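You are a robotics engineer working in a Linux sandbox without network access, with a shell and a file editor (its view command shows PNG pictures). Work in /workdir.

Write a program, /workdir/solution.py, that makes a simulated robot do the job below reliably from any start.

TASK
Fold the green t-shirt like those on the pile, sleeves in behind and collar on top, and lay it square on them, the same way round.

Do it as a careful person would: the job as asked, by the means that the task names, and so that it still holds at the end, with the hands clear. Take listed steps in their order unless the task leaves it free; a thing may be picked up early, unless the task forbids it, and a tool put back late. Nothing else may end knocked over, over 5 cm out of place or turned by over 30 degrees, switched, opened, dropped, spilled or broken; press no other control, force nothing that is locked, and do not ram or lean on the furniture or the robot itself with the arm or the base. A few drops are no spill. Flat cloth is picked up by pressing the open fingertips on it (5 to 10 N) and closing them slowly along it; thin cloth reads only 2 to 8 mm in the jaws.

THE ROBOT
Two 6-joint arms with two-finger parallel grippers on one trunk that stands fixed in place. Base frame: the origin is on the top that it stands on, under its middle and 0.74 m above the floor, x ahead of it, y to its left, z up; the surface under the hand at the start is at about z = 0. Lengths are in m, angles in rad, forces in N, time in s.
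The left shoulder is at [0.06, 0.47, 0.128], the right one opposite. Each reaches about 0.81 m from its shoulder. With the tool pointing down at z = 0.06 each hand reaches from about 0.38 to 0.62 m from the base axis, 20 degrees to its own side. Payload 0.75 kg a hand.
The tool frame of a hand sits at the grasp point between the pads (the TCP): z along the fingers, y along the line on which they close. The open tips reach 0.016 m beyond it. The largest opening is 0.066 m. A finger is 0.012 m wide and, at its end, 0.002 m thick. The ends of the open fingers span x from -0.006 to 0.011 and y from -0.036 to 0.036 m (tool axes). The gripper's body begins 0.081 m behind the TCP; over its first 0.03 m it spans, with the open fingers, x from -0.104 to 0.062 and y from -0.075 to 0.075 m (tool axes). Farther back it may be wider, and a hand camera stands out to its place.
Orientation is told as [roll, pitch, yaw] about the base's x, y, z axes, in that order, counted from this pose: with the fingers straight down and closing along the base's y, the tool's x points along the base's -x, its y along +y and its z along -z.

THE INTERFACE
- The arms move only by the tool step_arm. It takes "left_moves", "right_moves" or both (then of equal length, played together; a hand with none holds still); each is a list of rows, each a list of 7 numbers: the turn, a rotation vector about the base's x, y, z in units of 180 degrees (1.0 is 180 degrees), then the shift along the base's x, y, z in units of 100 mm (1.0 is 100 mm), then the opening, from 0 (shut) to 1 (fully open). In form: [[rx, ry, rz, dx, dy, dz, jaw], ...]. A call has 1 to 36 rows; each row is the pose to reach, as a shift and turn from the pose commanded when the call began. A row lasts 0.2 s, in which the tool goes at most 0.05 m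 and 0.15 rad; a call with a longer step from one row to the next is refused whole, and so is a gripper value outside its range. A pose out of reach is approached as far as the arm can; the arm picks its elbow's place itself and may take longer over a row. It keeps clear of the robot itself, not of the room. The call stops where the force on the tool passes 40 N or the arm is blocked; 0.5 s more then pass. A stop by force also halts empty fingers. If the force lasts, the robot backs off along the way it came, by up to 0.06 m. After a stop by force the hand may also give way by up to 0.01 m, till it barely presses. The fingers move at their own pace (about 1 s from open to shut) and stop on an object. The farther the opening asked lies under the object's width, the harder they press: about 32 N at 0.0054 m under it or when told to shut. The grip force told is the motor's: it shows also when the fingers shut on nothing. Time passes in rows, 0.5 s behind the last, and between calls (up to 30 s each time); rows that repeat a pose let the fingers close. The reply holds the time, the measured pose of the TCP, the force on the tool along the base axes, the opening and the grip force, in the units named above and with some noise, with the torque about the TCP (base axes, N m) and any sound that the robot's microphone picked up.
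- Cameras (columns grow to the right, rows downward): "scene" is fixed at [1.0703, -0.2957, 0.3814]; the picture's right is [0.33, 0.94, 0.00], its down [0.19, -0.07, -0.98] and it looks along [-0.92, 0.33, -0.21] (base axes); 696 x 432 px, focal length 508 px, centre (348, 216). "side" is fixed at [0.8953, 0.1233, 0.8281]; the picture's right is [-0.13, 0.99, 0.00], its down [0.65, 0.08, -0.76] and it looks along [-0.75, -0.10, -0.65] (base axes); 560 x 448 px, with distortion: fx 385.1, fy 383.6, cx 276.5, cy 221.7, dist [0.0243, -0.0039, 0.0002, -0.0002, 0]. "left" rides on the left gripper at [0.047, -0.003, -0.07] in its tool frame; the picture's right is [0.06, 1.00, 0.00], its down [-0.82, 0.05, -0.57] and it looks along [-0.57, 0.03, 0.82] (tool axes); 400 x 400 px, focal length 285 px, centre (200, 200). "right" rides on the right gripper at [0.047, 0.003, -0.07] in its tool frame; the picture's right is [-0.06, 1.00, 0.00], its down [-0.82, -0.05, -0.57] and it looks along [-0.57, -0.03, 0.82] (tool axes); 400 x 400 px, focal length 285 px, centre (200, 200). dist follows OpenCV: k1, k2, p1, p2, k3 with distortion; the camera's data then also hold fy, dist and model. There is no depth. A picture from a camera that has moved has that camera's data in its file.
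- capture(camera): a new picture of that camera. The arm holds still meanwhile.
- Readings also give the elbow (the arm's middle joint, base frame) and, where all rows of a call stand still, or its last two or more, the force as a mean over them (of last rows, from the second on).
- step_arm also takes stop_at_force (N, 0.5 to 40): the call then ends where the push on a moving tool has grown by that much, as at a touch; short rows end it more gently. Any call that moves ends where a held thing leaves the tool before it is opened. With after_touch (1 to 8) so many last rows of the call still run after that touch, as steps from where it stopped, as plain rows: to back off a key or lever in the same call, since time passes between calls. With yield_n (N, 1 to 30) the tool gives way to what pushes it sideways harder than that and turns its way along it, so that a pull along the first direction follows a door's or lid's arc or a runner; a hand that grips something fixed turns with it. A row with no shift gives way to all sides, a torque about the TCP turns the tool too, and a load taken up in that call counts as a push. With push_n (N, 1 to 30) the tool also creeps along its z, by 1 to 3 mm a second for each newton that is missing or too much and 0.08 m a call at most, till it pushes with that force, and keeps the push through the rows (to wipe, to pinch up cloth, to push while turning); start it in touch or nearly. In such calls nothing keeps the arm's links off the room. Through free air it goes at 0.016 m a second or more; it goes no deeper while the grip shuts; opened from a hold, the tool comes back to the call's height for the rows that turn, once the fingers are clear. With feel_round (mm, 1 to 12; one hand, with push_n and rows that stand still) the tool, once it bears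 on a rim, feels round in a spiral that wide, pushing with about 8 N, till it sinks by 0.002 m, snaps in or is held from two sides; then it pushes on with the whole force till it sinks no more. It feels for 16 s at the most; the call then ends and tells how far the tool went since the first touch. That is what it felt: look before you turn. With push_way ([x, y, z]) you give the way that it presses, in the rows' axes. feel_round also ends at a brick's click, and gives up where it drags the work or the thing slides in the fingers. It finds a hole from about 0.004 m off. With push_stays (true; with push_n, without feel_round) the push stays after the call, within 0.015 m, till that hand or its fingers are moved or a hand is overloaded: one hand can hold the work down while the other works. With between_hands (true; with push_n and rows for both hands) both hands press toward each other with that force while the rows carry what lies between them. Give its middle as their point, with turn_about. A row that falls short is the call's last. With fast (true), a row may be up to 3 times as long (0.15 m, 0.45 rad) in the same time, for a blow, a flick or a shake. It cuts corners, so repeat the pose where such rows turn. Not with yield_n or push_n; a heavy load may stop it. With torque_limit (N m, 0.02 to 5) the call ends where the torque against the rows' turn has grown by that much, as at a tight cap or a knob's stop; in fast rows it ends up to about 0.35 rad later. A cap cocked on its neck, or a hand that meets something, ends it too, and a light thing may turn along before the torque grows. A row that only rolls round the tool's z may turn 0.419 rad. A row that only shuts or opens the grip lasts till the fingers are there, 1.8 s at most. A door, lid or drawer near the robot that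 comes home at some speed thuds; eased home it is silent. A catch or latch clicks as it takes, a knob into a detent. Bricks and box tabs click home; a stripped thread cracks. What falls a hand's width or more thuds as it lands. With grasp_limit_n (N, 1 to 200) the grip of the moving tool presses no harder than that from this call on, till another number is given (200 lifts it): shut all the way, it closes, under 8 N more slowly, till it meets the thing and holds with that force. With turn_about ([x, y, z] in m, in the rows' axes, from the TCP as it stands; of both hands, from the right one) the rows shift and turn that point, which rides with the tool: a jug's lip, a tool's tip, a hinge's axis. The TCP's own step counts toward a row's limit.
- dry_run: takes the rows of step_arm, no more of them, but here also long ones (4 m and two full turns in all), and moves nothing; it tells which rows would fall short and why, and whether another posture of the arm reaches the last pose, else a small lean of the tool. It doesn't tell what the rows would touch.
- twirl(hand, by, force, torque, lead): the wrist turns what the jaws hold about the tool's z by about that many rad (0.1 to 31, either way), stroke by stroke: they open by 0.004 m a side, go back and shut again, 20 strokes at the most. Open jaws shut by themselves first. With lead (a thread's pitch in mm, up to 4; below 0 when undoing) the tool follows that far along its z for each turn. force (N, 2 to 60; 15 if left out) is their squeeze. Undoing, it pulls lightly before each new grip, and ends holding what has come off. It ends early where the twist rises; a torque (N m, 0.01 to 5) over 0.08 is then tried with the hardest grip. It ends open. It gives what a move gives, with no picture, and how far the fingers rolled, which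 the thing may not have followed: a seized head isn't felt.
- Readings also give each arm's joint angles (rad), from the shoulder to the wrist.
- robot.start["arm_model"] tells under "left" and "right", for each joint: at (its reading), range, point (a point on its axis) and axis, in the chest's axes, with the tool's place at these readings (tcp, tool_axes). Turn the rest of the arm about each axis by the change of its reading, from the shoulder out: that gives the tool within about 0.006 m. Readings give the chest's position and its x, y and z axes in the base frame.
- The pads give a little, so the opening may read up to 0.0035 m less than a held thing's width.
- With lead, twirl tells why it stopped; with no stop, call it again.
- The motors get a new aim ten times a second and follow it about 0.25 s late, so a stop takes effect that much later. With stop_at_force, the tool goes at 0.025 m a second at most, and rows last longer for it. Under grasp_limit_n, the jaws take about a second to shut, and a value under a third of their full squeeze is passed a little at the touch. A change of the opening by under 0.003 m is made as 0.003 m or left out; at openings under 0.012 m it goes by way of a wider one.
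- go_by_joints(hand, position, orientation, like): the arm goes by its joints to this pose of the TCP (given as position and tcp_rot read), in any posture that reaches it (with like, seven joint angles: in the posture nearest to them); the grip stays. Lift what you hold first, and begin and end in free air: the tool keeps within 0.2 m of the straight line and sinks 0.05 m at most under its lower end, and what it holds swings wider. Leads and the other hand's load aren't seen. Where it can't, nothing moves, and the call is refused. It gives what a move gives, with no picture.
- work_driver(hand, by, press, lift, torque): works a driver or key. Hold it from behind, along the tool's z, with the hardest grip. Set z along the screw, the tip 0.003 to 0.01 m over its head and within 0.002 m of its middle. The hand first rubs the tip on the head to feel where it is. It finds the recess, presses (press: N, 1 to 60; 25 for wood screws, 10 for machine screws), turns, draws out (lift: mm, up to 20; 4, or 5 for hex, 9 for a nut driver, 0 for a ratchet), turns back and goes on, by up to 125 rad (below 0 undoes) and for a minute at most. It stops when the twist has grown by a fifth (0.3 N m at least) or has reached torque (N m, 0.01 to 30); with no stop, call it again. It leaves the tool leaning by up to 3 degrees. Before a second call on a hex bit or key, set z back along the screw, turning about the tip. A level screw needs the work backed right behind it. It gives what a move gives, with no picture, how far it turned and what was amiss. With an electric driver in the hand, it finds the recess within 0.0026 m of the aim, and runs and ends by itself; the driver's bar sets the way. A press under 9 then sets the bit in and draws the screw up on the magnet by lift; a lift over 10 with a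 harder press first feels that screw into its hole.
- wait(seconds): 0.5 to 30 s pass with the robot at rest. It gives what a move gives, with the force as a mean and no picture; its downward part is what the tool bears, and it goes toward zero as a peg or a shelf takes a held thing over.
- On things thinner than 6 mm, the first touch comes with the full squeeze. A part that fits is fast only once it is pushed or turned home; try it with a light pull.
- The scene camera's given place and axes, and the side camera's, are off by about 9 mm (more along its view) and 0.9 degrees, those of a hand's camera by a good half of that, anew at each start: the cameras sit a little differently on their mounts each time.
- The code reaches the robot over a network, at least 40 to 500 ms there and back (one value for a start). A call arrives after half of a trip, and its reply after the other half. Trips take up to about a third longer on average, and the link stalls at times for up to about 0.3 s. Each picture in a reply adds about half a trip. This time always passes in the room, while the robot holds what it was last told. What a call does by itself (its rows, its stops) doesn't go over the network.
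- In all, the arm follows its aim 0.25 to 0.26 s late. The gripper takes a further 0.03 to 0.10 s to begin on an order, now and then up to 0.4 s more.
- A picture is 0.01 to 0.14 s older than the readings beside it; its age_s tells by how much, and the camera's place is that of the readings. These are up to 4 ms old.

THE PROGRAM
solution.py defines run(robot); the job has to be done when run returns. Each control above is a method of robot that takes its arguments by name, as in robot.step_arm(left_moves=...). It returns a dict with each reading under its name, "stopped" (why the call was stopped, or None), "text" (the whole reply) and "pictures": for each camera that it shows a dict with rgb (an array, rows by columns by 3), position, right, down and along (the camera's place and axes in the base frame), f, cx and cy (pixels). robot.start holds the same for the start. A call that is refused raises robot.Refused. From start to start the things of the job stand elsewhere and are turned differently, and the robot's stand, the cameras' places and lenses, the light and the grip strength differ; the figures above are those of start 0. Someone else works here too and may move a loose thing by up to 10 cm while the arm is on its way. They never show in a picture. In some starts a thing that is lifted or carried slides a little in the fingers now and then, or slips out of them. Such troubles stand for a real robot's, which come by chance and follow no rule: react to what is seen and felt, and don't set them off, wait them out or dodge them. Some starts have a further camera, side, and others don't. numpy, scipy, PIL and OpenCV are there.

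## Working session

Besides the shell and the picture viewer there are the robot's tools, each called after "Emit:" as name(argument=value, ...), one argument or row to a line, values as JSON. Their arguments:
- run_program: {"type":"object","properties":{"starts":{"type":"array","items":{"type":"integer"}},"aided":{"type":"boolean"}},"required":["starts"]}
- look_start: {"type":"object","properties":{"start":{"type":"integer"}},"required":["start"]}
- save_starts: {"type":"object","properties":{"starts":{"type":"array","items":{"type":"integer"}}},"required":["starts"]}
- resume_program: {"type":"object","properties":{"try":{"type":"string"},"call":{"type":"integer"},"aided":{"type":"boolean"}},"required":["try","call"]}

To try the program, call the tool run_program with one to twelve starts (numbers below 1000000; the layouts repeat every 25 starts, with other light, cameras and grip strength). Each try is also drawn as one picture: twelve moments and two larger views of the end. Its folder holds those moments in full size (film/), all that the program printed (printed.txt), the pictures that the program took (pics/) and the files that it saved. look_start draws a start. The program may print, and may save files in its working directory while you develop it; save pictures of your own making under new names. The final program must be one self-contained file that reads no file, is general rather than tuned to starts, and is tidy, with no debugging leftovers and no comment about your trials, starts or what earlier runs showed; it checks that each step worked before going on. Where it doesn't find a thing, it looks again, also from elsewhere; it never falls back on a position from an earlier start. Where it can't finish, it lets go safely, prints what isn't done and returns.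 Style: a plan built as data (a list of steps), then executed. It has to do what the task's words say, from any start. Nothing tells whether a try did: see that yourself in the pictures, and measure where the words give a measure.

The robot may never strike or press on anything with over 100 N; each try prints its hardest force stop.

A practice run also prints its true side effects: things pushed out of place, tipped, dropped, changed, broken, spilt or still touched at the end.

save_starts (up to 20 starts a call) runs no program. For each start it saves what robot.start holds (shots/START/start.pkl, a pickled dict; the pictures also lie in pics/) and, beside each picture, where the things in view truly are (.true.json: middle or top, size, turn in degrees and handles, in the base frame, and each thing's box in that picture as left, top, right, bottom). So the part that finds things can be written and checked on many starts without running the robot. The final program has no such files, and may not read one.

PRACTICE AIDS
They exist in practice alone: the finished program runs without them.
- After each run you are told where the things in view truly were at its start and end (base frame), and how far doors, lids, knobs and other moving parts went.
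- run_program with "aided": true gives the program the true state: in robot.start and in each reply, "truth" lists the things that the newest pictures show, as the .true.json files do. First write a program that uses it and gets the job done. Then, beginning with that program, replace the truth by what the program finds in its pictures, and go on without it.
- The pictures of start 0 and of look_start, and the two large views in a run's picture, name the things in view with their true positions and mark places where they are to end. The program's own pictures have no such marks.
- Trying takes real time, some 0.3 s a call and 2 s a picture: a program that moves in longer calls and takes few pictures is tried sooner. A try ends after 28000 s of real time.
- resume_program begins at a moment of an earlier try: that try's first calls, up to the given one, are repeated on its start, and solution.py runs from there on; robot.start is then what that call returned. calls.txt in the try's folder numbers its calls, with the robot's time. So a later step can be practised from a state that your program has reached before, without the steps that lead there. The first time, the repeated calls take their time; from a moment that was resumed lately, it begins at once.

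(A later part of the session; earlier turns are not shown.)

```bash
cd /workdir && cat src/d_setup.py src/e_see.py
```

```text
# Calibration views for the left hand (the right one mirrors them): camera, aim on the table, wrist roll.
INNER_VIEWS = [((0.30, 0.14, 0.55), (0.30, -0.05), -2.8), ((0.42, 0.15, 0.40), (0.28, 0.05), -1.9),
               ((0.22, 0.12, 0.42), (0.22, 0.0), -1.0), ((0.24, 0.16, 0.36), (0.38, 0.0), 0.0),
               ((0.36, 0.20, 0.45), (0.36, 0.12), 1.0), ((0.28, 0.10, 0.38), (0.15, 0.02), 1.9),
               ((0.42, 0.18, 0.52), (0.36, 0.05), 2.8)]
OUTER_VIEWS = [((0.36, 0.42, 0.52), (0.36, 0.36), -2.6), ((0.45, 0.40, 0.38), (0.40, 0.45), -1.5),
               ((0.30, 0.48, 0.36), (0.42, 0.38), -0.5), ((0.30, 0.36, 0.36), (0.42, 0.42), 0.5),
               ((0.42, 0.50, 0.40), (0.34, 0.30), 1.5), ((0.40, 0.36, 0.50), (0.42, 0.42), 2.4),
               ((0.30, 0.40, 0.55), (0.25, 0.15), 2.8)]


def view_pose(hand, camera, target, roll):
    s = SIDE[hand]
    return looking(hand, np.array(camera) * [1, s, 1], np.array(target) * [1, s], roll * s)


def home(hand, gap=MAX_GAP):
    return np.array([0.33, 0.44 * SIDE[hand], 0.28, 0.0, 0.0, 0.0, gap])


def tour(rig):
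    rig.move({hand: [home(hand)] for hand in HANDS}, 0.09)
    stops = list(zip(INNER_VIEWS, OUTER_VIEWS[::-1]))
    stops += [(outer, inner) for inner, outer in stops[::-1]]
    views = []
    for stop in stops:
        poses = {hand: view_pose(hand, *spot) for hand, spot in zip(HANDS, stop)}
        rig.move({hand: [poses[hand]] * 3 for hand in HANDS}, 0.09)
        views += [rig.look(hand) for hand in HANDS]
    return views


# ---------------------------------------------------------- seeing the cloth

TABLE_GRID = Grid((-0.05, -0.72), (0.84, 0.72), 0.002)
GREEN, YELLOW, ORANGE, BARE, ANY = range(5)
PILE_HEIGHT, PILE_HALF = 0.042, np.array([0.1145, 0.0945])
# The flat shirt: hem to collar, half of the body's and the collar's width, and a cuff's tip from the collar.
SHIRT_LENGTH, BODY_HALF, COLLAR_HALF, CUFF_TIP = 0.42, 0.152, 0.047, np.array([-0.1, 0.245])


def tones(rgb):
    """Logarithms of red over green and blue over green, and of the brightness."""
    logs = np.log(cv2.GaussianBlur(rgb.astype(np.float32), (0, 0), 0.8) + 4)
    return logs[..., 0] - logs[..., 1], logs[..., 2] - logs[..., 1], logs[..., 1]


def sort_colours(rgb):
    """Masks of the green cloth, the yellow print, the pile's orange and the bare top in a hand camera's picture."""
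    red, blue, light = tones(rgb)
    warm = (red > -0.05) & (red < 0.33) & (blue < -0.08) & (blue > -0.55) & (light > 4.2)
    table = [np.median(t[warm]) if warm.sum() > 2000 else usual
             for t, usual in ((red, 0.12), (blue, -0.25), (light, 5.1))]
    red, blue, light = red - table[0], blue - table[1], light - table[2]
    green = (red < -0.27) & (blue + 0.55 * red < 0.08) & (light > -2.6)
    yellow = (blue < -0.45) & (red > -0.15) & (red < 0.3) & (light > -1.2)
    orange = ~yellow & (red > 0.19) & (blue < -0.12) & (light > -2.0)
    return green, yellow, orange, ~green & ~yellow & ~orange & (light > -1.05), np.ones_like(green)


def votes(views, z):
    """For each colour and each cell of the level z, how many pictures show the cell in that colour."""
    counts = np.zeros((5, *TABLE_GRID.shape))
    for view in views:
        uv = view.project(TABLE_GRID.points(z)).astype(np.float32)
        for count, mask in zip(counts, sort_colours(view.rgb)):
            count += cv2.remap(np.float32(mask & (view.clear > 0)), uv, None, cv2.INTER_LINEAR) > 0.5
    return counts


def disc(radius):
    return cv2.getStructuringElement(cv2.MORPH_ELLIPSE, (2 * radius + 1, 2 * radius + 1))


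def patch(mask, weight):
    """The connected part of the mask that holds the most weight, without its holes."""
    mask = cv2.morphologyEx(np.uint8(mask), cv2.MORPH_CLOSE, disc(2))
    labels, count = ndimage.label(cv2.morphologyEx(mask, cv2.MORPH_OPEN, disc(1)))
    weights = np.bincount(labels.ravel(), weight.ravel(), count + 1)[1:]
    return ndimage.binary_fill_holes(labels == 1 + weights.argmax()) if count and weights.max() > 0 else labels < 0


class Footprint:
    """Cloth of these colours with its outline on the level z, put together from several pictures."""

    def __init__(self, views, z=0.006, colours=(GREEN,)):
        counts, grid = votes(views, z), TABLE_GRID
        own = counts[list(colours)].sum(0)
        mask = patch(2 * (own + counts[YELLOW]) > counts[:ANY].sum(0), own > 0)
        self.views, self.points, self.emblem = views, grid.xy[mask], grid.xy[mask & (counts[YELLOW] > own)]
        self.area, self.emblem_area = len(self.points) * grid.cell ** 2, len(self.emblem) * grid.cell ** 2
        self.found = self.area > 0.008
        self.whole = self.found and (counts[ANY][cv2.dilate(np.uint8(mask), disc(2)) > 0] == 0).sum() < 20
        if self.found:
            self.centre = self.points.mean(0)
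            contour = max(cv2.findContours(np.uint8(mask), cv2.RETR_EXTERNAL, cv2.CHAIN_APPROX_NONE)[0], key=len)
            self.outline = grid.metres(contour[:, 0])

    def tip(self, scores):
        """The best-scoring point of the outline, and the way from it into the cloth."""
        point = self.outline[np.argmax(scores)]
        return point, unit(self.points[np.linalg.norm(self.points - point, axis=1) < 0.05].mean(0) - point)

    def hem(self, depth=0.12):
        """The end that looks most like the lower edge of a flat body: its two corners, the way from it up
        the body, and the share by which the cloth there differs from a rectangle."""
        points, cell, width = self.points[::3], 3 * TABLE_GRID.cell ** 2, 2 * BODY_HALF
        options = []
        for angle in np.radians(np.arange(0, 360, 2)):
            u, v = axes_2d(angle) @ points.T
            end = np.sort(u)[round(0.01 * width / cell)] - 0.01
            band = u < end + depth
            middle = np.median(v[band])
            inside = (band & (u > end) & (np.abs(v - middle) < BODY_HALF)).sum()
            options.append((1 + (band.sum() - 2 * inside) * cell / (width * depth), angle, end, middle))
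        misfit, angle, end, middle = min(options)
        u, v = axes_2d(angle) @ self.outline.T
        corners = [self.outline[np.argmax(side * v - u + (np.hypot(u - end, v - middle - side * BODY_HALF) < 0.08))]
                   for side in (1, -1)]
        return corners, towards(angle), misfit

    def collar(self, up, middle):
        """The middle between the collar's two points at the end that `up` leads to, looked for near the line
        through `middle`."""
        u, v = axes_2d(heading(up)) @ (self.outline - middle).T
        across = np.arange(-0.13, 0.13, 0.001)
        top = ndimage.gaussian_filter1d([u[np.abs(v - a) < 0.002].max(initial=u.min()) for a in across], 1.5)
        tries = np.arange(-0.05, 0.05, 0.001)[:, None]
        outer, points, inner = (np.interp(tries + share * COLLAR_HALF * np.array([1, -1]), across, top)
                                for share in (1.45, 0.95, 0.4))
        dips = np.minimum(points - inner, 0.012).sum(1) + 0.5 * np.minimum(points - outer, 0.008).sum(1)
        best = np.argmax(ndimage.gaussian_filter1d(dips, 2.0) + 0.2 * points.min(1))
        return middle + points[best].mean() * up + tries[best] * left_of(up)

    def box(self, rough):
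        """The rectangle that holds nearly all of the cloth: its place (x, y, a heading near the rough one),
        half its length and width, and how far any cloth sticks out of it."""
        boxes = []
        for angle in rough + np.radians(np.arange(-35, 35, 0.5)):
            low, high = np.percentile(self.points[::3] @ axes_2d(angle).T, (1.5, 98.5), axis=0)
            boxes.append((np.r_[(low + high) / 2 @ axes_2d(angle), angle], (high - low) / 2 / 0.97))
        place, half = min(boxes, key=lambda box: box[1].prod())
        return place, half, (np.abs(within(place, self.outline)) - half).max()


def within(place, points):
    """The points in the axes of a place (x, y, heading)."""
    return (points - place[:2]) @ axes_2d(place[2]).T


def pile_place(pile):
    """Middle and heading of the collar end of a folded shirt's footprint; None if it does not look like one."""
    if pile.whole and 0.7 < pile.area / (4 * PILE_HALF.prod()) < 1.4 and pile.emblem_area > 0.0004:
        return pile.box(heading(pile.centre - pile.emblem.mean(0)))[0]
    return None


class Layout:
    """The axes of the shirt as it lies flat: from the middle of its collar, u points up the body and v across."""

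    def __init__(self, shirt, up, hem):
        self.shirt, self.hem, self.collar = shirt, hem, shirt.collar(up, hem)
        self.length, self.up = norm(self.collar - hem), unit(self.collar - hem)
        self.place, self.across = np.r_[self.collar, heading(self.up)], left_of(self.up)
        self.u, self.v = within(self.place, shirt.outline).T

    def point(self, u, v):
        return self.collar + u * self.up + v * self.across

    def hand(self, side):
        """The hand on the side where v has this sign."""
        return "left" if side * self.across[1] > 0 else "right"

    def edge(self, side, u, band=0.01):
        """How far out the cloth reaches on one side, about the level u."""
        return (side * self.v[np.abs(self.u - u) < band]).max(initial=0.0)

    def top(self, v):
        return self.u[np.abs(self.v - v) < 0.003].max(initial=-self.length)

    def is_open(self):
        """Whether the whole body lies spread out, however the sleeves may lie."""
        levels = -self.length + np.array([0.04, 0.1, 0.16])
        edges = np.array([[self.edge(side, u) for side in (1, -1)] for u in levels])
        return (abs(self.length - SHIRT_LENGTH) < 0.06 and np.abs(edges - BODY_HALF).max() < 0.04
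                and min(self.edge(side, -0.12) for side in (1, -1)) > 0.11)
```

```bash
cd /workdir && cat src/f_hands.py src/g_pile.py
```

```text
# ------------------------------------------------------ looking and pinching

SURVEY_VIEW = ((0.34, 0.18, 0.57), (0.35, 0.07), 2.9)
SEARCH_SPOTS = [(x, y * side) for x, y in ((0.35, 0.35), (0.55, 0.2), (0.2, 0.2), (0.5, 0.5)) for side in (1, -1)]


def other(hand):
    return HANDS[1 - HANDS.index(hand)]


def nearer_hand(xy):
    return "left" if xy[1] > 0 else "right"


def rise(rig, hands, z=0.13):
    """Take the hands that are near the table straight up, without haste."""
    low = [hand for hand in hands if rig.aim[hand][Z] < z - 0.02]
    if low:
        rig.move({hand: [changed(rig.aim[hand], z=z)] for hand in low})


def park(rig, *hands):
    away = [hand for hand in hands if norm(rig.aim[hand][:3] - home(hand)[:3]) > 0.05]
    if away:
        rise(rig, away)
        rig.move({h: [changed(rig.aim[h], z=max(rig.aim[h][Z], 0.25)), home(h)] for h in away}, QUICK)


def survey(rig):
    """A picture from each hand of the table between the arms."""
    rise(rig, HANDS)
    rig.move({hand: [view_pose(hand, *SURVEY_VIEW)] * 2 for hand in HANDS}, QUICK)
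    return [rig.look(hand) for hand in HANDS]


def overlook(rig, hand, xy, height=0.47):
    """A picture of this place from above, or from as nearly above it as the hand can get."""
    back = unit(SHOULDER[hand][:2] - xy)
    poses = (looking(hand, at(xy + pull * back, height), xy, 2.8 * SIDE[hand], 0.8) for pull in np.arange(0, 0.6, 0.04))
    pose = next((pose for pose in poses if pose is not None), None)
    if pose is not None:
        if SIDE[hand] * (pose[1] - rig.aim[other(hand)][1]) < 0.3:
            park(rig, other(hand))
        rise(rig, [hand], 0.19)
        rig.move({hand: [pose] * 2}, QUICK)
    return rig.look(hand)


def see_shirt(rig, z=0.006):
    """The green shirt's footprint; looks from other places too until all of it has been seen."""
    shirt = Footprint(survey(rig), z)
    for spot in SEARCH_SPOTS:
        if shirt.whole:
            break
        spot = (shirt.centre + spot) / 2 if shirt.found else np.array(spot)
        shirt = Footprint(shirt.views + [overlook(rig, nearer_hand(spot), spot)], z)
    if not shirt.found:
        raise Trouble("cannot see the green shirt")
    return shirt


def pinch_pose(hand, xy, closing, gap, z=0.0, to_turn=0.0):
    """Fingertips on the level z about xy, closing as nearly that way as they can, with room in the wrist to turn
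    by so much afterwards; and a cost for the compromise."""
    out = outward(hand, xy)
    wanted = nearest_yaw(heading(closing) + math.pi / 2, out - to_turn / 2)
    options = [(math.inf, None)]
    for swing in (0.0, 0.2, -0.2, 0.4, -0.4, 0.6, -0.6, 0.9, -0.9, 1.2, -1.2):
        along = towards(nearest_yaw(wanted + swing, out))
        for lean in np.arange(0.0, 0.8, 0.05):
            pose = fingertips(at(xy, z), lean * along, wanted + swing, gap)
            if reachable(hand, pose) and reachable(hand, changed(pose, z=z + 0.05)):
                options.append((abs(swing) + 0.7 * lean, pose))
                break
    return min(options, key=lambda option: option[0])


def pinch(rig, poses):
    """Press the open fingertips on the cloth and close them slowly along it."""
    if any(pose is None for pose in poses.values()):
        raise Trouble("the cloth is out of reach")
    park(rig, *(hand for hand in HANDS if hand not in poses and rig.aim[hand][GAP] > 0))
    rise(rig, poses)
    rig.move({h: [changed(p, z=p[Z] + 0.14), changed(p, z=p[Z] + 0.035)] for h, p in poses.items()}, (QUICK, STEADY))
    rig.move({h: [changed(p, z=p[Z] + 0.004)] for h, p in poses.items()}, SLOW, loaded=True)
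    rig.play({h: [rig.aim[h]] * 4 + [changed(rig.aim[h], gap=0.0)] for h in poses}, push_n=7)
    for _ in range(2):
        if any(rig.gap(hand) > 0.02 for hand in poses):
            rig.play({h: [changed(rig.aim[h], gap=0.0)] for h in poses}, loaded=True)
    for hand in poses:
        rig.aim[hand][GAP] = 0.0
    if any(rig.gap(hand) < 0.001 for hand in poses):
        raise Miss("the fingers shut on nothing")


def let_go(rig, ways, gap=0.03):
    """Open these hands, and draw each one its way out of the cloth."""
    rig.play({hand: [changed(rig.aim[hand], gap=gap)] for hand in ways}, loaded=True)
    rig.move({h: [changed(rig.aim[h], rig.aim[h][:2] + way, rig.aim[h][Z] + 0.015, gap)] for h, way in ways.items()},
             GENTLE, loaded=True)


def release(rig):
    """Set down whatever the hands still hold, and lift them clear."""
    shut = [hand for hand in HANDS if rig.aim[hand][GAP] < 0.015]
    try:
        high = [hand for hand in shut if rig.gap(hand) > 0.001 and rig.aim[hand][Z] > 0.16]
        if high:
            rig.move({hand: [changed(rig.aim[hand], z=0.14)] for hand in high})
    finally:
        if shut:
            let_go(rig, {hand: np.zeros(2) for hand in shut}, 0.04)
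        rise(rig, HANDS)


def upright(position, yaw):
    """A pose with shut fingers that point down."""
    return np.r_[position, 0.0, 0.0, yaw, 0.0]


class Bar:
    """Both hands holding the cloth, moved like the ends of a level bar that comes to point along `line`
    (from the right hand to the left one); each wrist turns with the bar, and by its twist on top of that."""

    def __init__(self, rig, line, twists=(0.0, 0.0)):
        self.rig, self.line, self.twists = rig, line, dict(zip(HANDS, twists))
        self.yaws = {hand: rig.aim[hand][YAW] for hand in HANDS}
        span = rig.where("left")[:2] - rig.where("right")[:2]
        self.middle = rig.where("right")[:2] + span / 2
        self.width, self.spin = norm(span), wrap(heading(line) - heading(span))

    def pose(self, hand, middle, z, share=1.0):
        way = towards(heading(self.line) - (1 - share) * self.spin)
        return upright(at(middle + SIDE[hand] * self.width / 2 * way, z),
                       self.yaws[hand] + share * (self.spin + self.twists[hand]))

    def go(self, stops, pace, loaded=True):
        self.rig.move({hand: [self.pose(hand, *stop) for stop in stops] for hand in HANDS}, pace, loaded)

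    def hoist(self, middle, z):
        self.go([(self.middle, 0.08, 0.0), ((self.middle + middle) / 2, 0.08 + 0.6 * (z - 0.08), 0.5), (middle, z)],
                (STEADY, BRISK, BRISK), loaded=False)

    def tension(self):
        forces = np.subtract(self.rig.reading["right_force"], self.rig.reading["left_force"])
        return forces[:2] @ self.line / 2

    def taut_width(self):
        return norm(self.rig.where("left")[:3] - self.rig.where("right")[:3])


# ---------------------------------------------------------- sliding the pile
# Only one arm reaches the pile where it stands, and it takes two to lay a folded shirt on it. So the pile is
# pushed between the arms and back again. Its place is a vector: x, y and the heading of its collar end.

PUSH_LEANS = (0.15, 0.05, 0.3, -0.05, 0.45, 0.6, 0.75)
PUSH_HEIGHT, PUSH_RISE = 0.009, 0.012
SLANT, SIDE_SLIP, SPIN_ARM, RUN_UP = 0.36, 0.2, 0.115, 0.035
POLE = np.zeros(2)
FIXTURES = np.array([centre + radius * towards(a) for a in np.arange(0, 6.28, 0.2) for centre, radius in
                     ((POLE, 0.06), (SHOULDER["left"][:2], 0.115), (SHOULDER["right"][:2], 0.115))])


def see_pile(rig, near, stacked):
    """The pile's place, from a look at where it is expected and, if need be, at the rest of the table."""
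    look = dict(z=PILE_HEIGHT + 0.014, colours=(GREEN, ORANGE)) if stacked else dict(
        z=PILE_HEIGHT - 0.004, colours=(ORANGE,))
    for spot in [near[:2], *np.array(SEARCH_SPOTS)]:
        for height in (0.47, 0.53):
            pile = Footprint([overlook(rig, nearer_hand(spot), spot, height)], **look)
            if pile_place(pile) is not None:
                return pile
            if not pile.found:
                break
            spot = pile.centre
    raise Trouble("cannot see the pile")


def push_for(start, goal):
    """How two fingertips slide the pile along the arc from start to goal: the face's inward heading and the spot
    on it, in the pile's axes, the push's slant and what it costs; None if the pile would not follow."""
    spin, dx, dy = wrap(goal[2] - start[2]), goal[0] - start[0], goal[1] - start[1]
    length, way = math.hypot(dx, dy), math.atan2(dy, dx) - start[2] - spin / 2
    face = round(way / (math.pi / 2)) % 4
    slant = wrap(way - face * math.pi / 2)
    depth, half = PILE_HALF[face % 2], PILE_HALF[1 - face % 2]
    offset = -(SPIN_ARM ** 2 * spin / max(length, 1e-6) + depth * math.sin(slant)) / math.cos(slant)
    if abs(slant) > SLANT or abs(spin) > length / 0.3 or abs(offset) > (0.012 if face == 2 else half - 0.055):
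        return None
    inward = face * math.pi / 2
    cost = 0.25 + length * (1 + 1.5 * abs(slant)) + 0.3 * abs(spin)
    return inward, np.array([-depth, offset]) @ axes_2d(inward), slant, cost


def arc_places(start, goal, count):
    spin = wrap(goal[2] - start[2])
    chords = [share * np.sinc(share * spin / (2 * math.pi)) / np.sinc(spin / (2 * math.pi))
              * (goal[:2] - start[:2]) @ axes_2d((share - 1) * spin / 2) for share in np.linspace(0, 1, count)]
    return [np.r_[start[:2] + chord, start[2] + share * spin] for chord, share in zip(chords, np.linspace(0, 1, count))]


def clearance(place, obstacles):
    return (np.abs(within(place, obstacles)) - PILE_HALF).max(1).min()


def push_track(start, goal, obstacles):
    """The hand, the poses (with a run-up) and the last direction of that push; None if it is blocked or out of reach."""
    inward, spot, slant, _ = push_for(start, goal)
    places = arc_places(start, goal, 3 + int(norm(goal[:2] - start[:2]) / 0.05))
    if min(clearance(place, obstacles) for place in places) < min(0.01, clearance(start, obstacles) - 0.002):
        return None
    places.insert(0, start)
    ways = [towards(place[2] + inward) for place in places]
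    tips = [place[:2] + spot @ axes_2d(place[2]) + SIDE_SLIP * slant * norm(place[:2] - start[:2]) * left_of(way)
            for place, way in zip(places, ways)]
    tips[0] = tips[0] - RUN_UP * ways[0]
    if np.linalg.norm(obstacles - tips[0], axis=1).min() < 0.05 or min(norm(tip - POLE) for tip in tips) < 0.16:
        return None
    for lean, hand in itertools.product(PUSH_LEANS, sorted(HANDS, key=lambda h: norm(tips[0] - SHOULDER[h][:2]))):
        yaw = nearest_yaw(heading(ways[0]), outward(hand, (tips[0] + tips[-1]) / 2))
        if lean > 0.35 and towards(yaw) @ ways[0] < 0 or max(norm(tip - SHOULDER[hand][:2]) for tip in tips) > 0.73:
            continue
        height, ahead = PUSH_HEIGHT + PUSH_RISE * max(0.0, lean), min(0.002, 0.04 * lean - 0.008)
        poses = [fingertips(at(tip + ahead * way, height), lean * way, yaw + wrap(heading(way) - heading(ways[0])),
                            MAX_GAP) for tip, way in zip(tips, ways)]
        if all(reachable(hand, pose) for pose in [changed(poses[0], z=0.07)] + poses):
            return hand, poses, ways[-1]
    return None


def first_push(start, goal, slack, obstacles):
    """Where the first push leads on the cheapest route found, of up to three pushes, to within `slack` of the goal."""
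    chance = np.random.default_rng(0)
    goal = np.r_[goal[:2], start[2] + wrap(goal[2] - start[2])]
    for room, share in ((np.array([0.07, 0.05, 0.05]), 0.6), (np.array([0.1, 0.14, 0.2]), 0.9)):
        low, high = np.minimum(start, goal) - room, np.maximum(start, goal) + room
        routes = []
        for stops, tries in ((0, 300), (1, 8000), (2, 40000)):
            for vias, miss in zip(chance.uniform(low, high, (tries, stops, 3)), chance.uniform(-1, 1, (tries, 3))):
                places = [start, *vias, goal + share * miss * slack]
                pushes = list(itertools.takewhile(bool, map(push_for, places, places[1:])))
                if len(pushes) > stops:
                    routes.append((sum(push[-1] for push in pushes) + 0.2 * norm(miss), places))
        for _, places in sorted(routes, key=lambda route: route[0])[:2500]:
            if all(push_track(a, b, obstacles) for a, b in zip(places, places[1:])):
                return places[1]
    raise Trouble("found no way to slide the pile")


def shove(rig, hand, poses, way):
    """One push; where the fingers are held up on the way, it just ends there."""
    park(rig, other(hand))
    rise(rig, [hand], 0.19)
    rig.move({hand: [changed(poses[0], z=0.21), changed(poses[0], z=0.055)]}, (QUICK, STEADY))
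    rig.move({hand: poses[:1]}, SLOW)
    rig.play(rig.rows({hand: poses[1:]}, 0.02), loaded=True)
    clear = changed(rig.aim[hand], rig.aim[hand][:2] - RUN_UP * way, rig.aim[hand][Z] + 0.01)
    rig.move({hand: [clear, changed(clear, z=0.19)]})


def slide_pile(job, goal, slack, obstacles=FIXTURES):
    """Push the pile until it is seen within `slack` of the goal."""
    for _ in range(9):
        if np.all(np.abs(np.r_[job.pile[:2] - goal[:2], wrap(job.pile[2] - goal[2])]) < slack):
            return
        stop = first_push(job.pile, goal, slack, obstacles)
        job.pile_moved = True
        shove(job.rig, *push_track(job.pile, stop, obstacles))
        job.pile = pile_place(see_pile(job.rig, stop, job.stacked))
    raise Trouble("the pile does not go where it is pushed")


def send_pile_home(job, obstacles=FIXTURES):
    """Slide the pile to where it stood, erring away from the arm's base."""
    goal = job.pile_home.copy()
    while clearance(goal, FIXTURES) < 0.016:
        goal[:2] += 0.002 * unit(goal[:2] - SHOULDER[nearer_hand(goal)][:2])
    slide_pile(job, goal, np.array([0.018, 0.018, 0.2]), obstacles)
    job.pile_moved = False
```

```bash
cd /workdir && cat dev/common.py && cat dev/r4.py
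```

```text
def tru(spy):
    t=spy.shirt()
    if t: print('   TRUTH',t['own_corners'],t['neck'],t['lies_open'],t['top_z'])
def best_pinch(xy,closing,gap,hands=HANDS,**k):
    o=[(*pinch_pose(h,xy,closing,gap,**k),h) for h in hands]
    c,p,h=min(o,key=lambda a:a[0]+0.3*norm(xy-SHOULDER[a[2]][:2])); print('pinch',h,xy,c); return h,p
def best_pair(spots,gap,**k):
    o=[]
    for order in (spots,spots[::-1]):
        r={h:pinch_pose(h,xy,d,gap,**k) for h,(xy,d) in zip(HANDS,order)}
        line=order[0][0]-order[1][0]
        o.append((sum(c for c,_ in r.values())+abs(wrap(heading(line)-math.pi/2))+(math.inf if line[1]<-0.05 or norm(line)<0.22 else 0),{h:p for h,(c,p) in r.items()}))
    c,p=min(o,key=lambda a:a[0]); print('pair',c,spots)
    return p if c<math.inf else None
def park(rig,h):
    rig.move({h:[changed(rig.aim[h],z=max(rig.aim[h][Z],0.25)),home(h)]},QUICK)
def hoist_drag(rig,h,zend):
    s=SIDE[h]; a=rig.aim[h]; yaw=a[YAW]
    S=np.array([0.19,-0.04*s]); E=np.array([0.52,0.2*s])
    top=upright(at(S,0.58),yaw); dip=upright(at(S,0.36),yaw)
    r=rig.move({h:[changed(a,z=0.15),top,dip,top,dip,top,top,upright(at(S+0.4*(E-S),0.5),yaw),upright(at(E,zend),yaw)]},(STEADY,BRISK,QUICK,QUICK,QUICK,QUICK,STEADY,STEADY,STEADY))
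    return unit(E-S)
class Pair:
    def __init__(s,rig,y0):
        s.rig=rig; s.y0=y0
        a={h:rig.where(h) for h in HANDS}
        rot=wrap(math.pi/2-heading(a['left'][:2]-a['right'][:2])); s.w=norm(a['left'][:2]-a['right'][:2])
        s.yaw={}
        for h in HANDS:
            out=outward(h,np.array([0.35,0.25*SIDE[h]]))
            s.yaw[h]=float(np.clip(a[h][YAW]+rot,out-2.1,out+2.1))
    def go(s,P,pace,lift=False,**k):
        return s.rig.move({h:([changed(s.rig.aim[h],z=max(s.rig.aim[h][Z],0.08))] if lift else [])+[upright((x,s.y0+SIDE[h]*s.w/2,z),s.yaw[h]) for x,z in P] for h in HANDS},pace,**k)
    def pull(s): return (s.rig.reading['right_force'][1]-s.rig.reading['left_force'][1])/2
    def width(s): return norm(s.rig.where('left')[:3]-s.rig.where('right')[:3])
def spread(rig,spy,y0):
    P=Pair(rig,y0); P.w=min(P.w,0.42)
    if P.go([(0.38,0.5)],(STEADY,BRISK),lift=True): return
    while P.w<0.54 and P.pull()<4.5:
        P.w+=0.025
        if P.go([(0.38,0.5)],STEADY,loaded=True): return
        print('pull',P.w,P.pull(),P.width(),[rig.gap(h) for h in HANDS])
    P.w=P.width()-0.005
    P.go([(0.5,0.52),(0.38,0.42),(0.5,0.52),(0.38,0.42),(0.62,0.44),(0.62,0.44),(0.46,0.3),(0.32,0.16),(0.22,0.035)],(QUICK,)*4+(BRISK,)*2+(0.045,)*3,loaded=True)
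def lay_by_hem(rig,spy,y0,away):
    P=Pair(rig,y0); P.w=0.275
    path=[(0.0,0.48),(0.0,0.48),(0.0,0.48),(0.2,0.34),(0.36,0.18),(0.46,0.03)]
    path=[(0.13+x if away else 0.62-x,z) for x,z in path]
    mid=(rig.aim['left'][0]+rig.aim['right'][0])/2
    if P.go([(np.clip(mid,0.25,0.45),0.47)]+path[:3],(STEADY,BRISK,0.045,0.045,0.045),lift=True): return
    print('pull',P.pull(),P.width()); spy.capture(camera='scene'); tru(spy)
    P.go(path[3:],STEADY,loaded=True)
def drop(rig):
    hs=[h for h in HANDS if rig.gap(h)<0.02]
    if hs: let_go(rig,hs)
def unfold(rig,spy,y0):
    last=None; flat=None; hemlays=0
    for rnd in range(9):
        f=survey(rig); tru(spy); corners,out,misfit=f.hem()
        length=np.ptp(f.outline@out); bee=f.print.sum()*f.grid.cell**2
        print('ROUND',rnd,'area',f.area,'misfit',misfit,'len',length,'bee',bee,'last',last)
        if misfit<0.11:
            if length>0.39 and bee<0.0005 and hemlays>0: return f
            if hemlays>=3: return None
            ins=[unit(-out-s*left_of(out)) for s in (1,-1)]
            poses=best_pair([(c+0.016*d,d) for c,d in zip(corners,ins)],0.04)
            if poses:
                if pinch(rig,poses):
                    away=(out[0]<0)==(bee>0.0005 or hemlays==0 and FLIP); print('HEMLAY away',away)
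                    lay_by_hem(rig,spy,y0,away); hemlays+=1
                drop(rig); last='hem'; continue
        if last=='spread':
            p3,d3=f.tip(lambda o:o[:,0])
            side=np.sign(f.centre[1]-p3[1]+0*y0)
            p,d=f.tip(lambda q:np.linalg.norm(q-p3,axis=1))
            poses=best_pair([(p3+0.018*d3,d3),(p+0.018*d,d)],0.045)
            if poses:
                if pinch(rig,poses): spread(rig,spy,y0)
                drop(rig); continue
        p,d=f.tip(lambda o:np.linalg.norm(o-f.centre,axis=1)-3*np.maximum(0,0.17-o[:,0]))
        h,pose=best_pinch(p+0.02*d,d,0.05)
        park(rig,other(h))
        if not pinch(rig,{h:pose}): drop(rig); continue
        for k in range(3):
            o=other(h); u=hoist_drag(rig,h,0.18); tru(spy)
            rig.move({o:[looking(o,np.array([0.33,0.1*SIDE[o],0.45]),np.array([0.34,-0.04*SIDE[o]]),0.0)]*2},QUICK)
            f=Footprint([rig.look(o)])
            p,d=f.tip(lambda q:-q@u)
            c,pose=pinch_pose(o,p+0.018*d,d,0.045)
            if pose is not None and (k>0 or rnd>0) and norm(p-rig.aim[h][:2])>0.22:
                if pinch(rig,{o:pose}): spread(rig,spy,y0); last='spread'
                break
            let_go(rig,(h,))
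            h,pose=best_pinch(p+0.018*d,d,0.045); park(rig,other(h))
            if not pinch(rig,{h:pose}): break
        drop(rig)
def arc(rig,goals,height,pace=0.03):
    tr={}
    for h,g in goals.items():
        a=rig.aim[h]; tr[h]=[]
        for t,k in ((0.12,0.45),(0.35,0.92),(0.55,1.0),(0.8,0.65),(1.0,0.0)):
            p=a+(g-a)*t; p[Z]+=k*height; p[GAP]=0; tr[h].append(p)
    return rig.move(tr,pace,loaded=True)
def frame(f):
    corners,out,misfit=f.hem(); up=-out; o=(corners[0]+corners[1])/2
    return o,up,left_of(up)
def fold(rig,spy,f):
    o,up,ac=frame(f); U=(f.outline-o)@up; V=(f.outline-o)@ac
    print('frame',o,up,'L',U.max(),'V',V.min(),V.max())
    W=0.093
    for s in (1,-1):
        h='left' if s*ac[1]>0 else 'right'; park(rig,other(h))
        vm=(s*V).max(); end=f.outline[s*V>vm-0.03].mean(0) if vm>0.19 else o+up*(U.max()-0.08)+s*ac*0.15
        p,d=f.tip(lambda q:-np.linalg.norm(q-end,axis=1))
        c=f.hem()[0][0 if s<0 else 1]
        for xy,d,gap,zz in ((p+0.015*d,d,0.045,0.012),(c+0.02*up-0.012*s*ac,s*ac,0.04,0.008)):
            _,pose=best_pinch(xy,d,gap,(h,))
            if pose is None: print('no reach'); continue
            print(pinch(rig,{h:pose}))
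            r=s*(xy-o)@ac-W
            goal=changed(rig.aim[h],xy=xy-2*r*s*ac,z=rig.aim[h][Z]+zz)
            arc(rig,{h:goal},0.7*r+0.01); let_go(rig,(h,),0.03)
            rig.move({h:[changed(rig.aim[h],z=0.12)]},BRISK)
        f2=survey(rig); tru(spy)
    U=(f2.outline-o)@up; V=(f2.outline-o)@ac; mid=(V.max()+V.min())/2; print('strip',V.min(),V.max(),U.min(),U.max())
    poses={}; tops={}
    for s in (1,-1):
        h='left' if s*ac[1]>0 else 'right'; v=mid+s*0.068
        tops[h]=U[np.abs(V-v)<0.01].max()
        poses[h]=best_pinch(o+v*ac+(tops[h]-0.016)*up,up,0.05,(h,),least=0.55)[1]
    print(pinch(rig,poses))
    goals={h:changed(rig.aim[h],xy=rig.aim[h][:2]-(tops[h]-0.035)*up,z=rig.aim[h][Z]+0.015) for h in HANDS}
    arc(rig,goals,0.17,0.04); let_go(rig,HANDS,0.035)
    f3=survey(rig); tru(spy)
    return f3
def close_look(rig,h,xy,z=0.0,dist=0.36):
    p=looking(h,at(xy,dist+z),xy,2.9*SIDE[h])
    rise(rig,(h,),0.16); rig.move({h:[p,p]},BRISK); return rig.look(h)
def tool(h,tip,closing,lean,gap,yaw_near=None):
    """pose with the middle of the fingertips at tip"""
    lean=np.array(lean,float); a=norm(lean)
    yaw=heading(closing)+math.pi/2; near=outward(h,tip) if yaw_near is None else yaw_near
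    yaw+=math.pi*round((near-yaw)/math.pi)
    return np.r_[np.array(tip)-TIP*np.r_[unit(lean)*math.sin(a),-math.cos(a)],lean,yaw,gap]
def push_pile(rig,h,centre,way,half,dist,lean=0.35):
    a=tool(h,at(centre-way*(half+0.03),0.012),left_of(way),lean*way,MAX_GAP)
    b=changed(a,xy=a[:2]+way*(dist+0.03-0.006))
    rise(rig,(h,),0.16)
    rig.move({h:[changed(a,z=0.18),changed(a,z=0.05)]},(QUICK,STEADY)); rig.move({h:[a]},SLOW)
    rig.move({h:[b]},0.02,loaded=True)
    rig.move({h:[changed(b,xy=b[:2]-0.025*way),changed(b,xy=b[:2]-0.04*way,z=0.16)]},STEADY)
def piles(spy): print('   PILE',[(t['centre'],t.get('turn')) for t in spy.truth if 'folded' in t['name']])
def corner(f,d): return f.outline[np.argmax(f.outline@d)]
def pilec(spy): return np.array([t['centre'][:2] for t in spy.truth if 'folded' in t['name']][0])
def run(robot):
    spy=Spy(robot); rig=Rig(spy); rig.set_error(ERR)
    try:
        f=Footprint([rig.look(h) for h in HANDS])
        up=np.array([1.0,0]); ac=left_of(up)
        sh={h:corner(f,up+1.5*SIDE[h]*ac) for h in HANDS}; he={h:corner(f,-up+SIDE[h]*ac) for h in HANDS}; print(sh,he)
        def T(h,xy,z,ly,roll=0.0,gap=0.0,lx=0.0):
            p=tool(h,at(xy,z),ac,lx*up-SIDE[h]*ly*ac,gap,0.0); p[YAW]-=SIDE[h]*roll; return p
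        def go(L,pace): return rig.move({h:[p[h] for p in L] for h in HANDS},pace,loaded=True)
        A={h:sh[h]-0.012*up-SIDE[h]*0.008*ac for h in HANDS}
        uf=0.532-0.215-0.005
        B={h:np.array([2*uf-A[h][0],A[h][1]]) for h in HANDS}
        print(pinch(rig,{h:T(h,A[h],0.004,0.25,gap=0.04) for h in HANDS}))
        r=(A['left'][0]+A['right'][0])/2-uf
        def way(*L): return [{h:T(h,A[h]+t*(B[h]-A[h]),0.02+k*0.85*r,ly,roll) for h in HANDS} for t,k,ly,roll in L]
        go(way((0.05,0.25,0.55,0.5),(0.15,0.55,0.8,1.2),(0.3,0.85,0.8,1.9),(0.5,1.0,0.8,2.3)),0.04); spy.capture(camera='scene')
        go(way((0.75,0.72,0.7,2.6),(0.93,0.3,0.55,2.8),(1.0,0.02,0.5,2.8)),0.03); spy.capture(camera='scene')
        let_go(rig,HANDS,0.025)
        rig.move({h:[changed(rig.aim[h],xy=rig.aim[h][:2]+SIDE[h]*0.035*ac,z=rig.aim[h][Z]+0.025)] for h in HANDS},0.02)
        f=survey(rig); tru(spy); spy.capture(camera='scene')
        U=f.outline@up; V=f.outline@ac; u1=np.percentile(U,92); u0=U.min(); near=np.abs(U-u1+0.025)<0.008; vs={'left':V[near].max(),'right':V[near].min()}
        ym=(vs['left']+vs['right'])/2; print('package',u0,u1,vs)
        park(rig,'right'); C=np.array([0.307,0.483]); G=np.array([u1+0.02+0.1145,ym])
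        push_pile(rig,'left',C,-ac,0.0945,0.2); C=C-0.2*ac
        push_pile(rig,'left',C,up,0.1145-0.012,G[0]-C[0]); C=find_pile([close_look(rig,'left',np.array([G[0]-0.02,C[1]]),0.04)]); print(C); C=C[:2]
        push_pile(rig,'left',C,-ac,0.0945,C[1]-G[1]); f=survey(rig); piles(spy); C=find_pile(f.views); print(C); C=C[:2]
        A={h:np.array([u1-0.018,vs[h]-SIDE[h]*0.012]) for h in HANDS}
        print(pinch(rig,{h:T(h,A[h],0.005,0.25,gap=0.045) for h in HANDS}))
        D=np.array([C[0]+(u1-u0)/2-u1,C[1]-ym])
        def way(*L): return [{h:T(h,A[h]+t*D,z,ly) for h in HANDS} for t,z,ly in L]
        go(way((0.0,0.06,0.5),(0.1,0.1,0.7),(0.45,0.13,0.8)),0.02); spy.capture(camera='scene')
        go(way((0.8,0.11,0.8)),0.02); spy.capture(camera='scene')
        go(way((1.0,0.06,0.7)),0.02); spy.capture(camera='scene')
        let_go(rig,HANDS,0.025)
        rig.move({h:[changed(rig.aim[h],xy=rig.aim[h][:2]+SIDE[h]*0.035*ac,z=rig.aim[h][Z]+0.025)] for h in HANDS},0.02)
        rise(rig,HANDS,0.17); park(rig,'right')
        close_look(rig,'left',C-0.05*up,0.05); tru(spy); piles(spy); spy.capture(camera='scene')
    finally: print(_time.ctime()); dump(error=ERR,skip=0)
```

```bash
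cd /workdir && cat dev/harness.py dev/e7.py dev/mk.sh dev/t11.py dev/surv2.py; cat src/b_cam.py | sed -n 1,135p
```

```text
import time as _time, pickle as _pickle, builtins as _b, os as _os
np.set_printoptions(precision=3,suppress=True,linewidth=220)
_LOG=open('log.txt','w'); _W0=_time.time(); REC=[]
ST=int(re.findall(r'start(\d+)',_os.getcwd())[0]) if '_start' in _os.getcwd() else 0
def print(*a):
    _LOG.write(' '.join(str(x) for x in a)+'\n'); _LOG.flush()
class Spy:
    def __init__(s,robot):
        global SPY
        SPY=s; s._r=robot; s.start=robot.start; s.Refused=robot.Refused; s.n=0; s.rig=None; s.truth=robot.start.get('truth')
    def __getattr__(s,name):
        def call(**k):
            res=getattr(s._r,name)(**k); s.n+=1
            if res.get('truth'): s.truth=res['truth']
            e={a:b for a,b in res.items() if a not in('text','pictures')}; e.update(call=name,n=s.n,args={a:b for a,b in k.items() if 'moves' not in a}); REC.append(e)
            if name!='capture':
                hs=[h for h in HANDS if h+'_moves' in k]
                print(f"  #{s.n} [{_time.time()-_W0:.0f}s t={res.get('t')}] rows={len(k[hs[0]+'_moves']) if hs else ''} {e['args']}",*[f"| {h[0]} {res[h+'_position']} F{res[h+'_force']} gap {res[h+'_finger_gap']}" for h in hs])
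                extra=[l[:150] for l in res.get('text','').split('\n') if l and not l.startswith(('t:','left_','right_','chest','stops so far'))]
                if extra: print('      TEXT',extra)
            return res
        return call
    def shirt(s):
        t=[x for x in (s.truth or []) if 'green' in x['name']]
        return t[0] if t else None
def tru():
    t=SPY.shirt()
    if t: print('   TRUTH',t['own_corners'],t['neck'],t['lies_open'],t['top_z'])
def slabs(): print('   SLABS',[(x['centre'],x.get('yaw')) for x in SPY.truth or [] if 'folded' in x['name']])
VIEWS=[]; TAG=['']
_look=Rig.look
def _spy_look(self,hand):
    v=_look(self,hand); VIEWS.append(dict(n=self.robot.n,hand=hand,joints=v.joints,rgb=v.rgb,focal=v.focal,centre=v.centre,mount=v.mount,mount_axes=v.mount_axes,error=self.error[hand].copy(),truth=self.robot.truth,tag=TAG[0])); return v
Rig.look=_spy_look
_play=Rig.play
def _spy_play(self,rows,loaded=False,**o):
    r=_play(self,rows,loaded,**o)
    if r: print('      ENDED',r)
    REC[-1]['aim']={h:rows[h][-1] for h in rows}; REC[-1]['where']={h:self.where(h) for h in HANDS}
    print('       off(mm)',*[f"{h[0]} {((self.where(h)-rows[h][-1])[:3]*1000).round(0)} aim {rows[h][-1]}" for h in rows])
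    return r
Rig.play=_spy_play
def dump(**k): _pickle.dump(dict(rec=REC,views=VIEWS,**k),open('log.pkl','wb'))
def traced(name,after=None,tag=True):
    f=globals()[name]
    def g(*a,**k):
        print('>>',name,*[x for x in a if isinstance(x,(np.ndarray,float,int,str,tuple)) and np.size(x)<8])
        if tag: TAG[0]=name
        try: r=f(*a,**k)
        except Trouble as e:
            print('!!',name,repr(e)); raise
        if after: after(r,*a)
        return r
    globals()[name]=g
class J: pass
def _sh(r,rig,hand,poses,way): print('PUSH',hand,'lean %.2f'%(poses[0][LEAN]@way),'z %.3f'%poses[0][Z],poses[0][:2],poses[-1][:2],rig.reading[hand+'_force'])
traced('shove',_sh)
def _sp(r,rig,near,st): p=pile_place(r); print('SEEN',p,'miss',np.r_[p[:2]-near[:2],wrap(p[2]-near[2])]); slabs()
traced('see_pile',_sp)
def run(robot):
    global PUSH_HEIGHT,PUSH_RISE
    spy=Spy(robot); rig=Rig(spy); err=None
    v=ST//25%3
    PUSH_HEIGHT,PUSH_RISE=((0.009,0.012),(0.009,0.006),(0.011,0.016))[v]
    try:
        views=tour(rig)
        err,n=calibrate(views); rig.set_error(err)
        for w in views: w.correct(err[w.hand])
        job=J(); job.rig=rig; job.stacked=False
        job.pile=job.pile_home=pile_place(Footprint(views,0.038,(ORANGE,))); f=Footprint(views,0.02); s=np.sign(job.pile[1]); print('variant',v,'home',job.pile)
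        obs=np.vstack([FIXTURES,f.outline[::8]])
        goal=np.array([0.49,0.02*s,math.pi]) if math.cos(job.pile[2])<0 else np.array([0.225,0,0.0])
        while clearance(goal,f.outline)<0.03: goal[1]+=0.01*s
        for k in range(2):
            try:
                slide_pile(job,goal,np.array([0.015,0.02,0.1]),obs); print('ARRIVED out')
                send_pile_home(job,obs); print('ARRIVED home')
            except Trouble as e: print('TROUBLE',e)
    finally: dump(error=err)
#!/bin/bash
cd /workdir && cat src/[a-y]_*.py dev/harness.py "$@" > solution.py && python -c "import ast;ast.parse(open('solution.py').read())" && python -m pyflakes solution.py 2>/dev/null | grep -v "unused\|redefin" ; date
exec(open('/workdir/dev/lib.py').read())
import time
def ring(x0,x1,y0,y1): return np.array([(x,y) for x in np.linspace(x0,x1,12) for y in np.linspace(y0,y1,12)])
F2=np.vstack([FIXTURES,ring(0.135,0.35,-0.08,0.12)]); F1=np.vstack([FIXTURES,ring(0.375,0.6,-0.1,0.1)])
for name,home_,goal,obs in (('A1',(0.307,0.483,3.16),(0.49,0.02,3.14),F2),('A2',(0.407,0.483,3.16),(0.49,0.02,3.14),F2),('C',(0.559,0.407,2.37),(0.49,0.02,3.14),F2),('B1',(0.293,-0.383,0.02),(0.235,0.02,0),F1),('B2',(0.343,-0.433,0.02),(0.235,-0.02,0),F1),('D',(0.549,-0.417,0.8),(0.235,-0.02,0),F1)):
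  g2=np.array(home_)
  while clearance(g2,FIXTURES)<0.016: g2[:2]+=0.002*unit(g2[:2]-SHOULDER[nearer_hand(g2)][:2])
  for a,b,slack,o in ((home_,goal,np.array([0.015,0.02,0.1]),obs),(goal,g2,np.array([0.018,0.018,0.2]),FIXTURES)):
    p=np.array(a); b=np.array(b); print(name,a,'->',b)
    for k in range(5):
        if (np.abs(np.r_[p[:2]-b[:2],wrap(p[2]-b[2])])<slack).all(): break
        t0=time.time()
        try: q=first_push(p,b,slack,o)
        except Trouble as e: print('   FAIL',time.time()-t0); break
        hand,poses,way=push_track(p,q,o)
        pf=push_for(p,q); print('   ',hand,q,'face',round(pf[0],2),pf[1],'slant %.2f'%pf[2],'lean',round(poses[0][LEAN]@towards(p[2]+pf[0]),2),round(time.time()-t0,1)); p=q
exec(open('/workdir/dev/lib.py').read())
# ortho pictures of all two-camera surveys after the tour; args: run size first starts...
n=int(sys.argv[1]); size=int(sys.argv[2]); first=int(sys.argv[3]); only=[int(a) for a in sys.argv[4:]]
rows=[]
for r in runs(n):
    if only and stno(r) not in only: continue
    d=load(r); V=[mkview(v) for v in d['views'][d.get('skip',28):]]
    groups=[]
    for v in V:
        if groups and v.n-groups[-1][-1].n<=1: groups[-1].append(v)
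        else: groups.append([v])
    groups=[g for g in groups if len(g)==2]
    for g in groups[first:]:
        im,G=ortho(g,Grid((0.04,-0.33),(0.70,0.33),0.0015)); im=show(im); cv2.putText(im,f'{stno(r)}:{g[0].n}',(5,30),0,1.1,(0,0,255),2); rows.append(im)
mont(rows,'/workdir/tmp/a.jpg',size,1620//size)


# ------------------------------------------------- hand cameras, calibration

# How far an arm may be off: six joint zeros, then the camera mount's turn and shift.
ERROR_SCALE = np.array([0.02, 0.008, 0.008, 0.06, 0.025, 0.05, 0.008, 0.008, 0.008, 0.004, 0.004, 0.004])
# What the open fingers hide in a hand camera's picture, as shares of its size.
FINGER_OUTLINES = ([(0, 0.4), (0.27, 0.325), (0.3, 0.42), (0.13, 1), (0, 1)],
                   [(1, 0.4), (0.7, 0.32), (0.68, 0.42), (0.87, 1), (1, 1)])


class View:
    """A hand camera's picture and where it was taken from."""

    def __init__(self, hand, picture, joints):
        self.hand, self.joints, self.rgb = hand, joints, np.asarray(picture["rgb"])
        self.focal, self.centre = picture["f"], np.array([picture["cx"], picture["cy"]]) - 0.5
        tool, tool_axes = forward(hand, joints)
        self.mount = tool_axes.T @ (np.asarray(picture["position"]) - tool)
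        self.mount_axes = tool_axes.T @ np.column_stack([picture[k] for k in ("right", "down", "along")])
        self.clear = np.full(self.rgb.shape[:2], 255, np.uint8)
        for outline in FINGER_OUTLINES:
            cv2.fillPoly(self.clear, [np.int32(np.array(outline) * self.clear.shape[::-1])], 0)
        self.correct(np.zeros(12))

    def correct(self, error):
        tool, tool_axes = forward(self.hand, self.joints + error[:6])
        self.position = tool + tool_axes @ (self.mount + error[9:])
        self.axes = tool_axes @ turn(error[6:9]) @ self.mount_axes
        return self

    def project(self, points):
        local = (points - self.position) @ self.axes
        depth = local[..., 2:]
        return np.where(depth > 0.02, self.centre + self.focal * local[..., :2] / np.maximum(depth, 0.02), -99.0)

    def rays(self, pixels):
        """Directions of these pixels in the camera's own axes."""
        d = np.column_stack([(pixels - self.centre) / self.focal, np.ones(len(pixels))])
        return d / np.linalg.norm(d, axis=1, keepdims=True)


class Grid:
    """A raster on a level plane, seen from above: x grows to the right, y with the row."""

    def __init__(self, low, high, cell):
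        self.low, self.cell = np.array(low, float), cell
        self.xy = np.stack(np.meshgrid(np.arange(low[0], high[0], cell), np.arange(low[1], high[1], cell)), -1)
        self.shape = self.xy.shape[:2]

    def points(self, z):
        return np.dstack([self.xy, np.full(self.shape, z)])

    def metres(self, pixels):
        return self.low + np.asarray(pixels, float) * self.cell

    def pixels(self, xy):
        return (np.asarray(xy) - self.low) / self.cell

    def warp(self, view, z):
        """The picture laid on the plane at height z, and where it shows anything of it."""
        uv = view.project(self.points(z)).astype(np.float32)
        return (cv2.remap(view.rgb, uv, None, cv2.INTER_LINEAR, borderMode=cv2.BORDER_REPLICATE),
                cv2.remap(view.clear, uv, None, cv2.INTER_NEAREST) > 0)


def landmarks(view, grid, z=0.03):
    """Upright SIFT features of the picture as seen from above: places, rays and descriptors."""
    rgb, seen = grid.warp(view, z)
    seen &= np.linalg.norm(grid.points(z) - view.position, axis=-1) < 0.85
    grey = np.uint8(255 * (cv2.cvtColor(rgb, cv2.COLOR_RGB2GRAY) / 255) ** 0.7)
    grey = cv2.GaussianBlur(grey, (0, 0), 1.0)
    sift = cv2.SIFT_create(nfeatures=900, contrastThreshold=0.018)
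    found = sift.detect(grey, cv2.erode(np.uint8(seen), np.ones((9, 9), np.uint8)))
    found = list({(round(k.pt[0]), round(k.pt[1])): k for k in found if k.size > 3.5}.values())
    if len(found) < 6:
        return None
    for k in found:
        k.angle = 0
    found, described = sift.compute(grey, found)
    xy = grid.metres([k.pt for k in found])
    rays = view.rays(view.project(np.column_stack([xy, np.full(len(xy), z)])))
    return xy, rays, np.sqrt(described / (described.sum(1, keepdims=True) + 1e-6))


def pair_up(first, second):
    """Rays to the features that two pictures share."""
    (xy1, rays1, words1), (xy2, rays2, words2) = first, second
    cost = np.sqrt(np.maximum(0, 2 - 2 * words1 @ words2.T))
    cost[np.linalg.norm(xy1[:, None] - xy2[None], axis=-1) > 0.17] = 2
    best, own = cost.argmin(1), np.arange(len(xy1))
    two = np.partition(cost, 1, axis=1)
    good = (two[:, 0] < 0.75 * two[:, 1]) & (two[:, 0] < 0.42) & (cost.argmin(0)[best] == own)
    a, b = own[good], best[good]
    if len(a) >= 6:
        affine, agree = cv2.estimateAffine2D(xy1[a] * 1000, xy2[b] * 1000, ransacReprojThreshold=9)
        if affine is not None and agree.sum() >= 6:
            return np.hstack([rays1[a], rays2[b]])[agree[:, 0] > 0]
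    return np.zeros((0, 6))


def calibrate(views):
    """Each arm's errors, from making the rays to shared features meet; also how many rays do meet per arm."""
    grid = Grid((-0.15, -0.72), (0.8, 0.72), 0.0014)
    marks = [landmarks(view, grid) for view in views]
    pairs = [(i, j, *rays) for i, j in itertools.combinations(range(len(views)), 2)
             if marks[i] and marks[j] for rays in pair_up(marks[i], marks[j])]
    if len(pairs) < 30:
        return {hand: np.zeros(12) for hand in HANDS}, 0
    pairs = np.array(pairs)
    first, second = pairs[:, 0].astype(int), pairs[:, 1].astype(int)

    def errors(x):
        return dict(zip(HANDS, x.reshape(2, 12) * ERROR_SCALE))

    def misses(x):
        error = errors(x)
        axes = np.array([view.correct(error[view.hand]).axes for view in views])
        places = np.array([view.position for view in views])
        a = np.einsum("nij,nj->ni", axes[first], pairs[:, 2:5])
        b = np.einsum("nij,nj->ni", axes[second], pairs[:, 5:8])
        base = places[second] - places[first]
        scale = np.sqrt((np.cross(base, a) ** 2).sum(1) + (np.cross(base, b) ** 2).sum(1)) + 1e-6
        return (base * np.cross(a, b)).sum(1) / scale * views[0].focal

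    def softened(x, pixels):
        miss = misses(x)
        return np.r_[np.sign(miss) * pixels * np.sqrt(np.log1p((miss / pixels) ** 2)), 2.0 * x]

    x = np.zeros(24)
    for pixels in (8.0, 3.0, 1.0):
        x = least_squares(softened, x, args=(pixels,), diff_step=None, ftol=1e-4, max_nfev=30).x
    met = np.abs(misses(x)) < 1.5
    hands = np.array([view.hand for view in views])
    return errors(x), min(int((met & ((hands[first] == h) | (hands[second] == h))).sum()) for h in HANDS)
```

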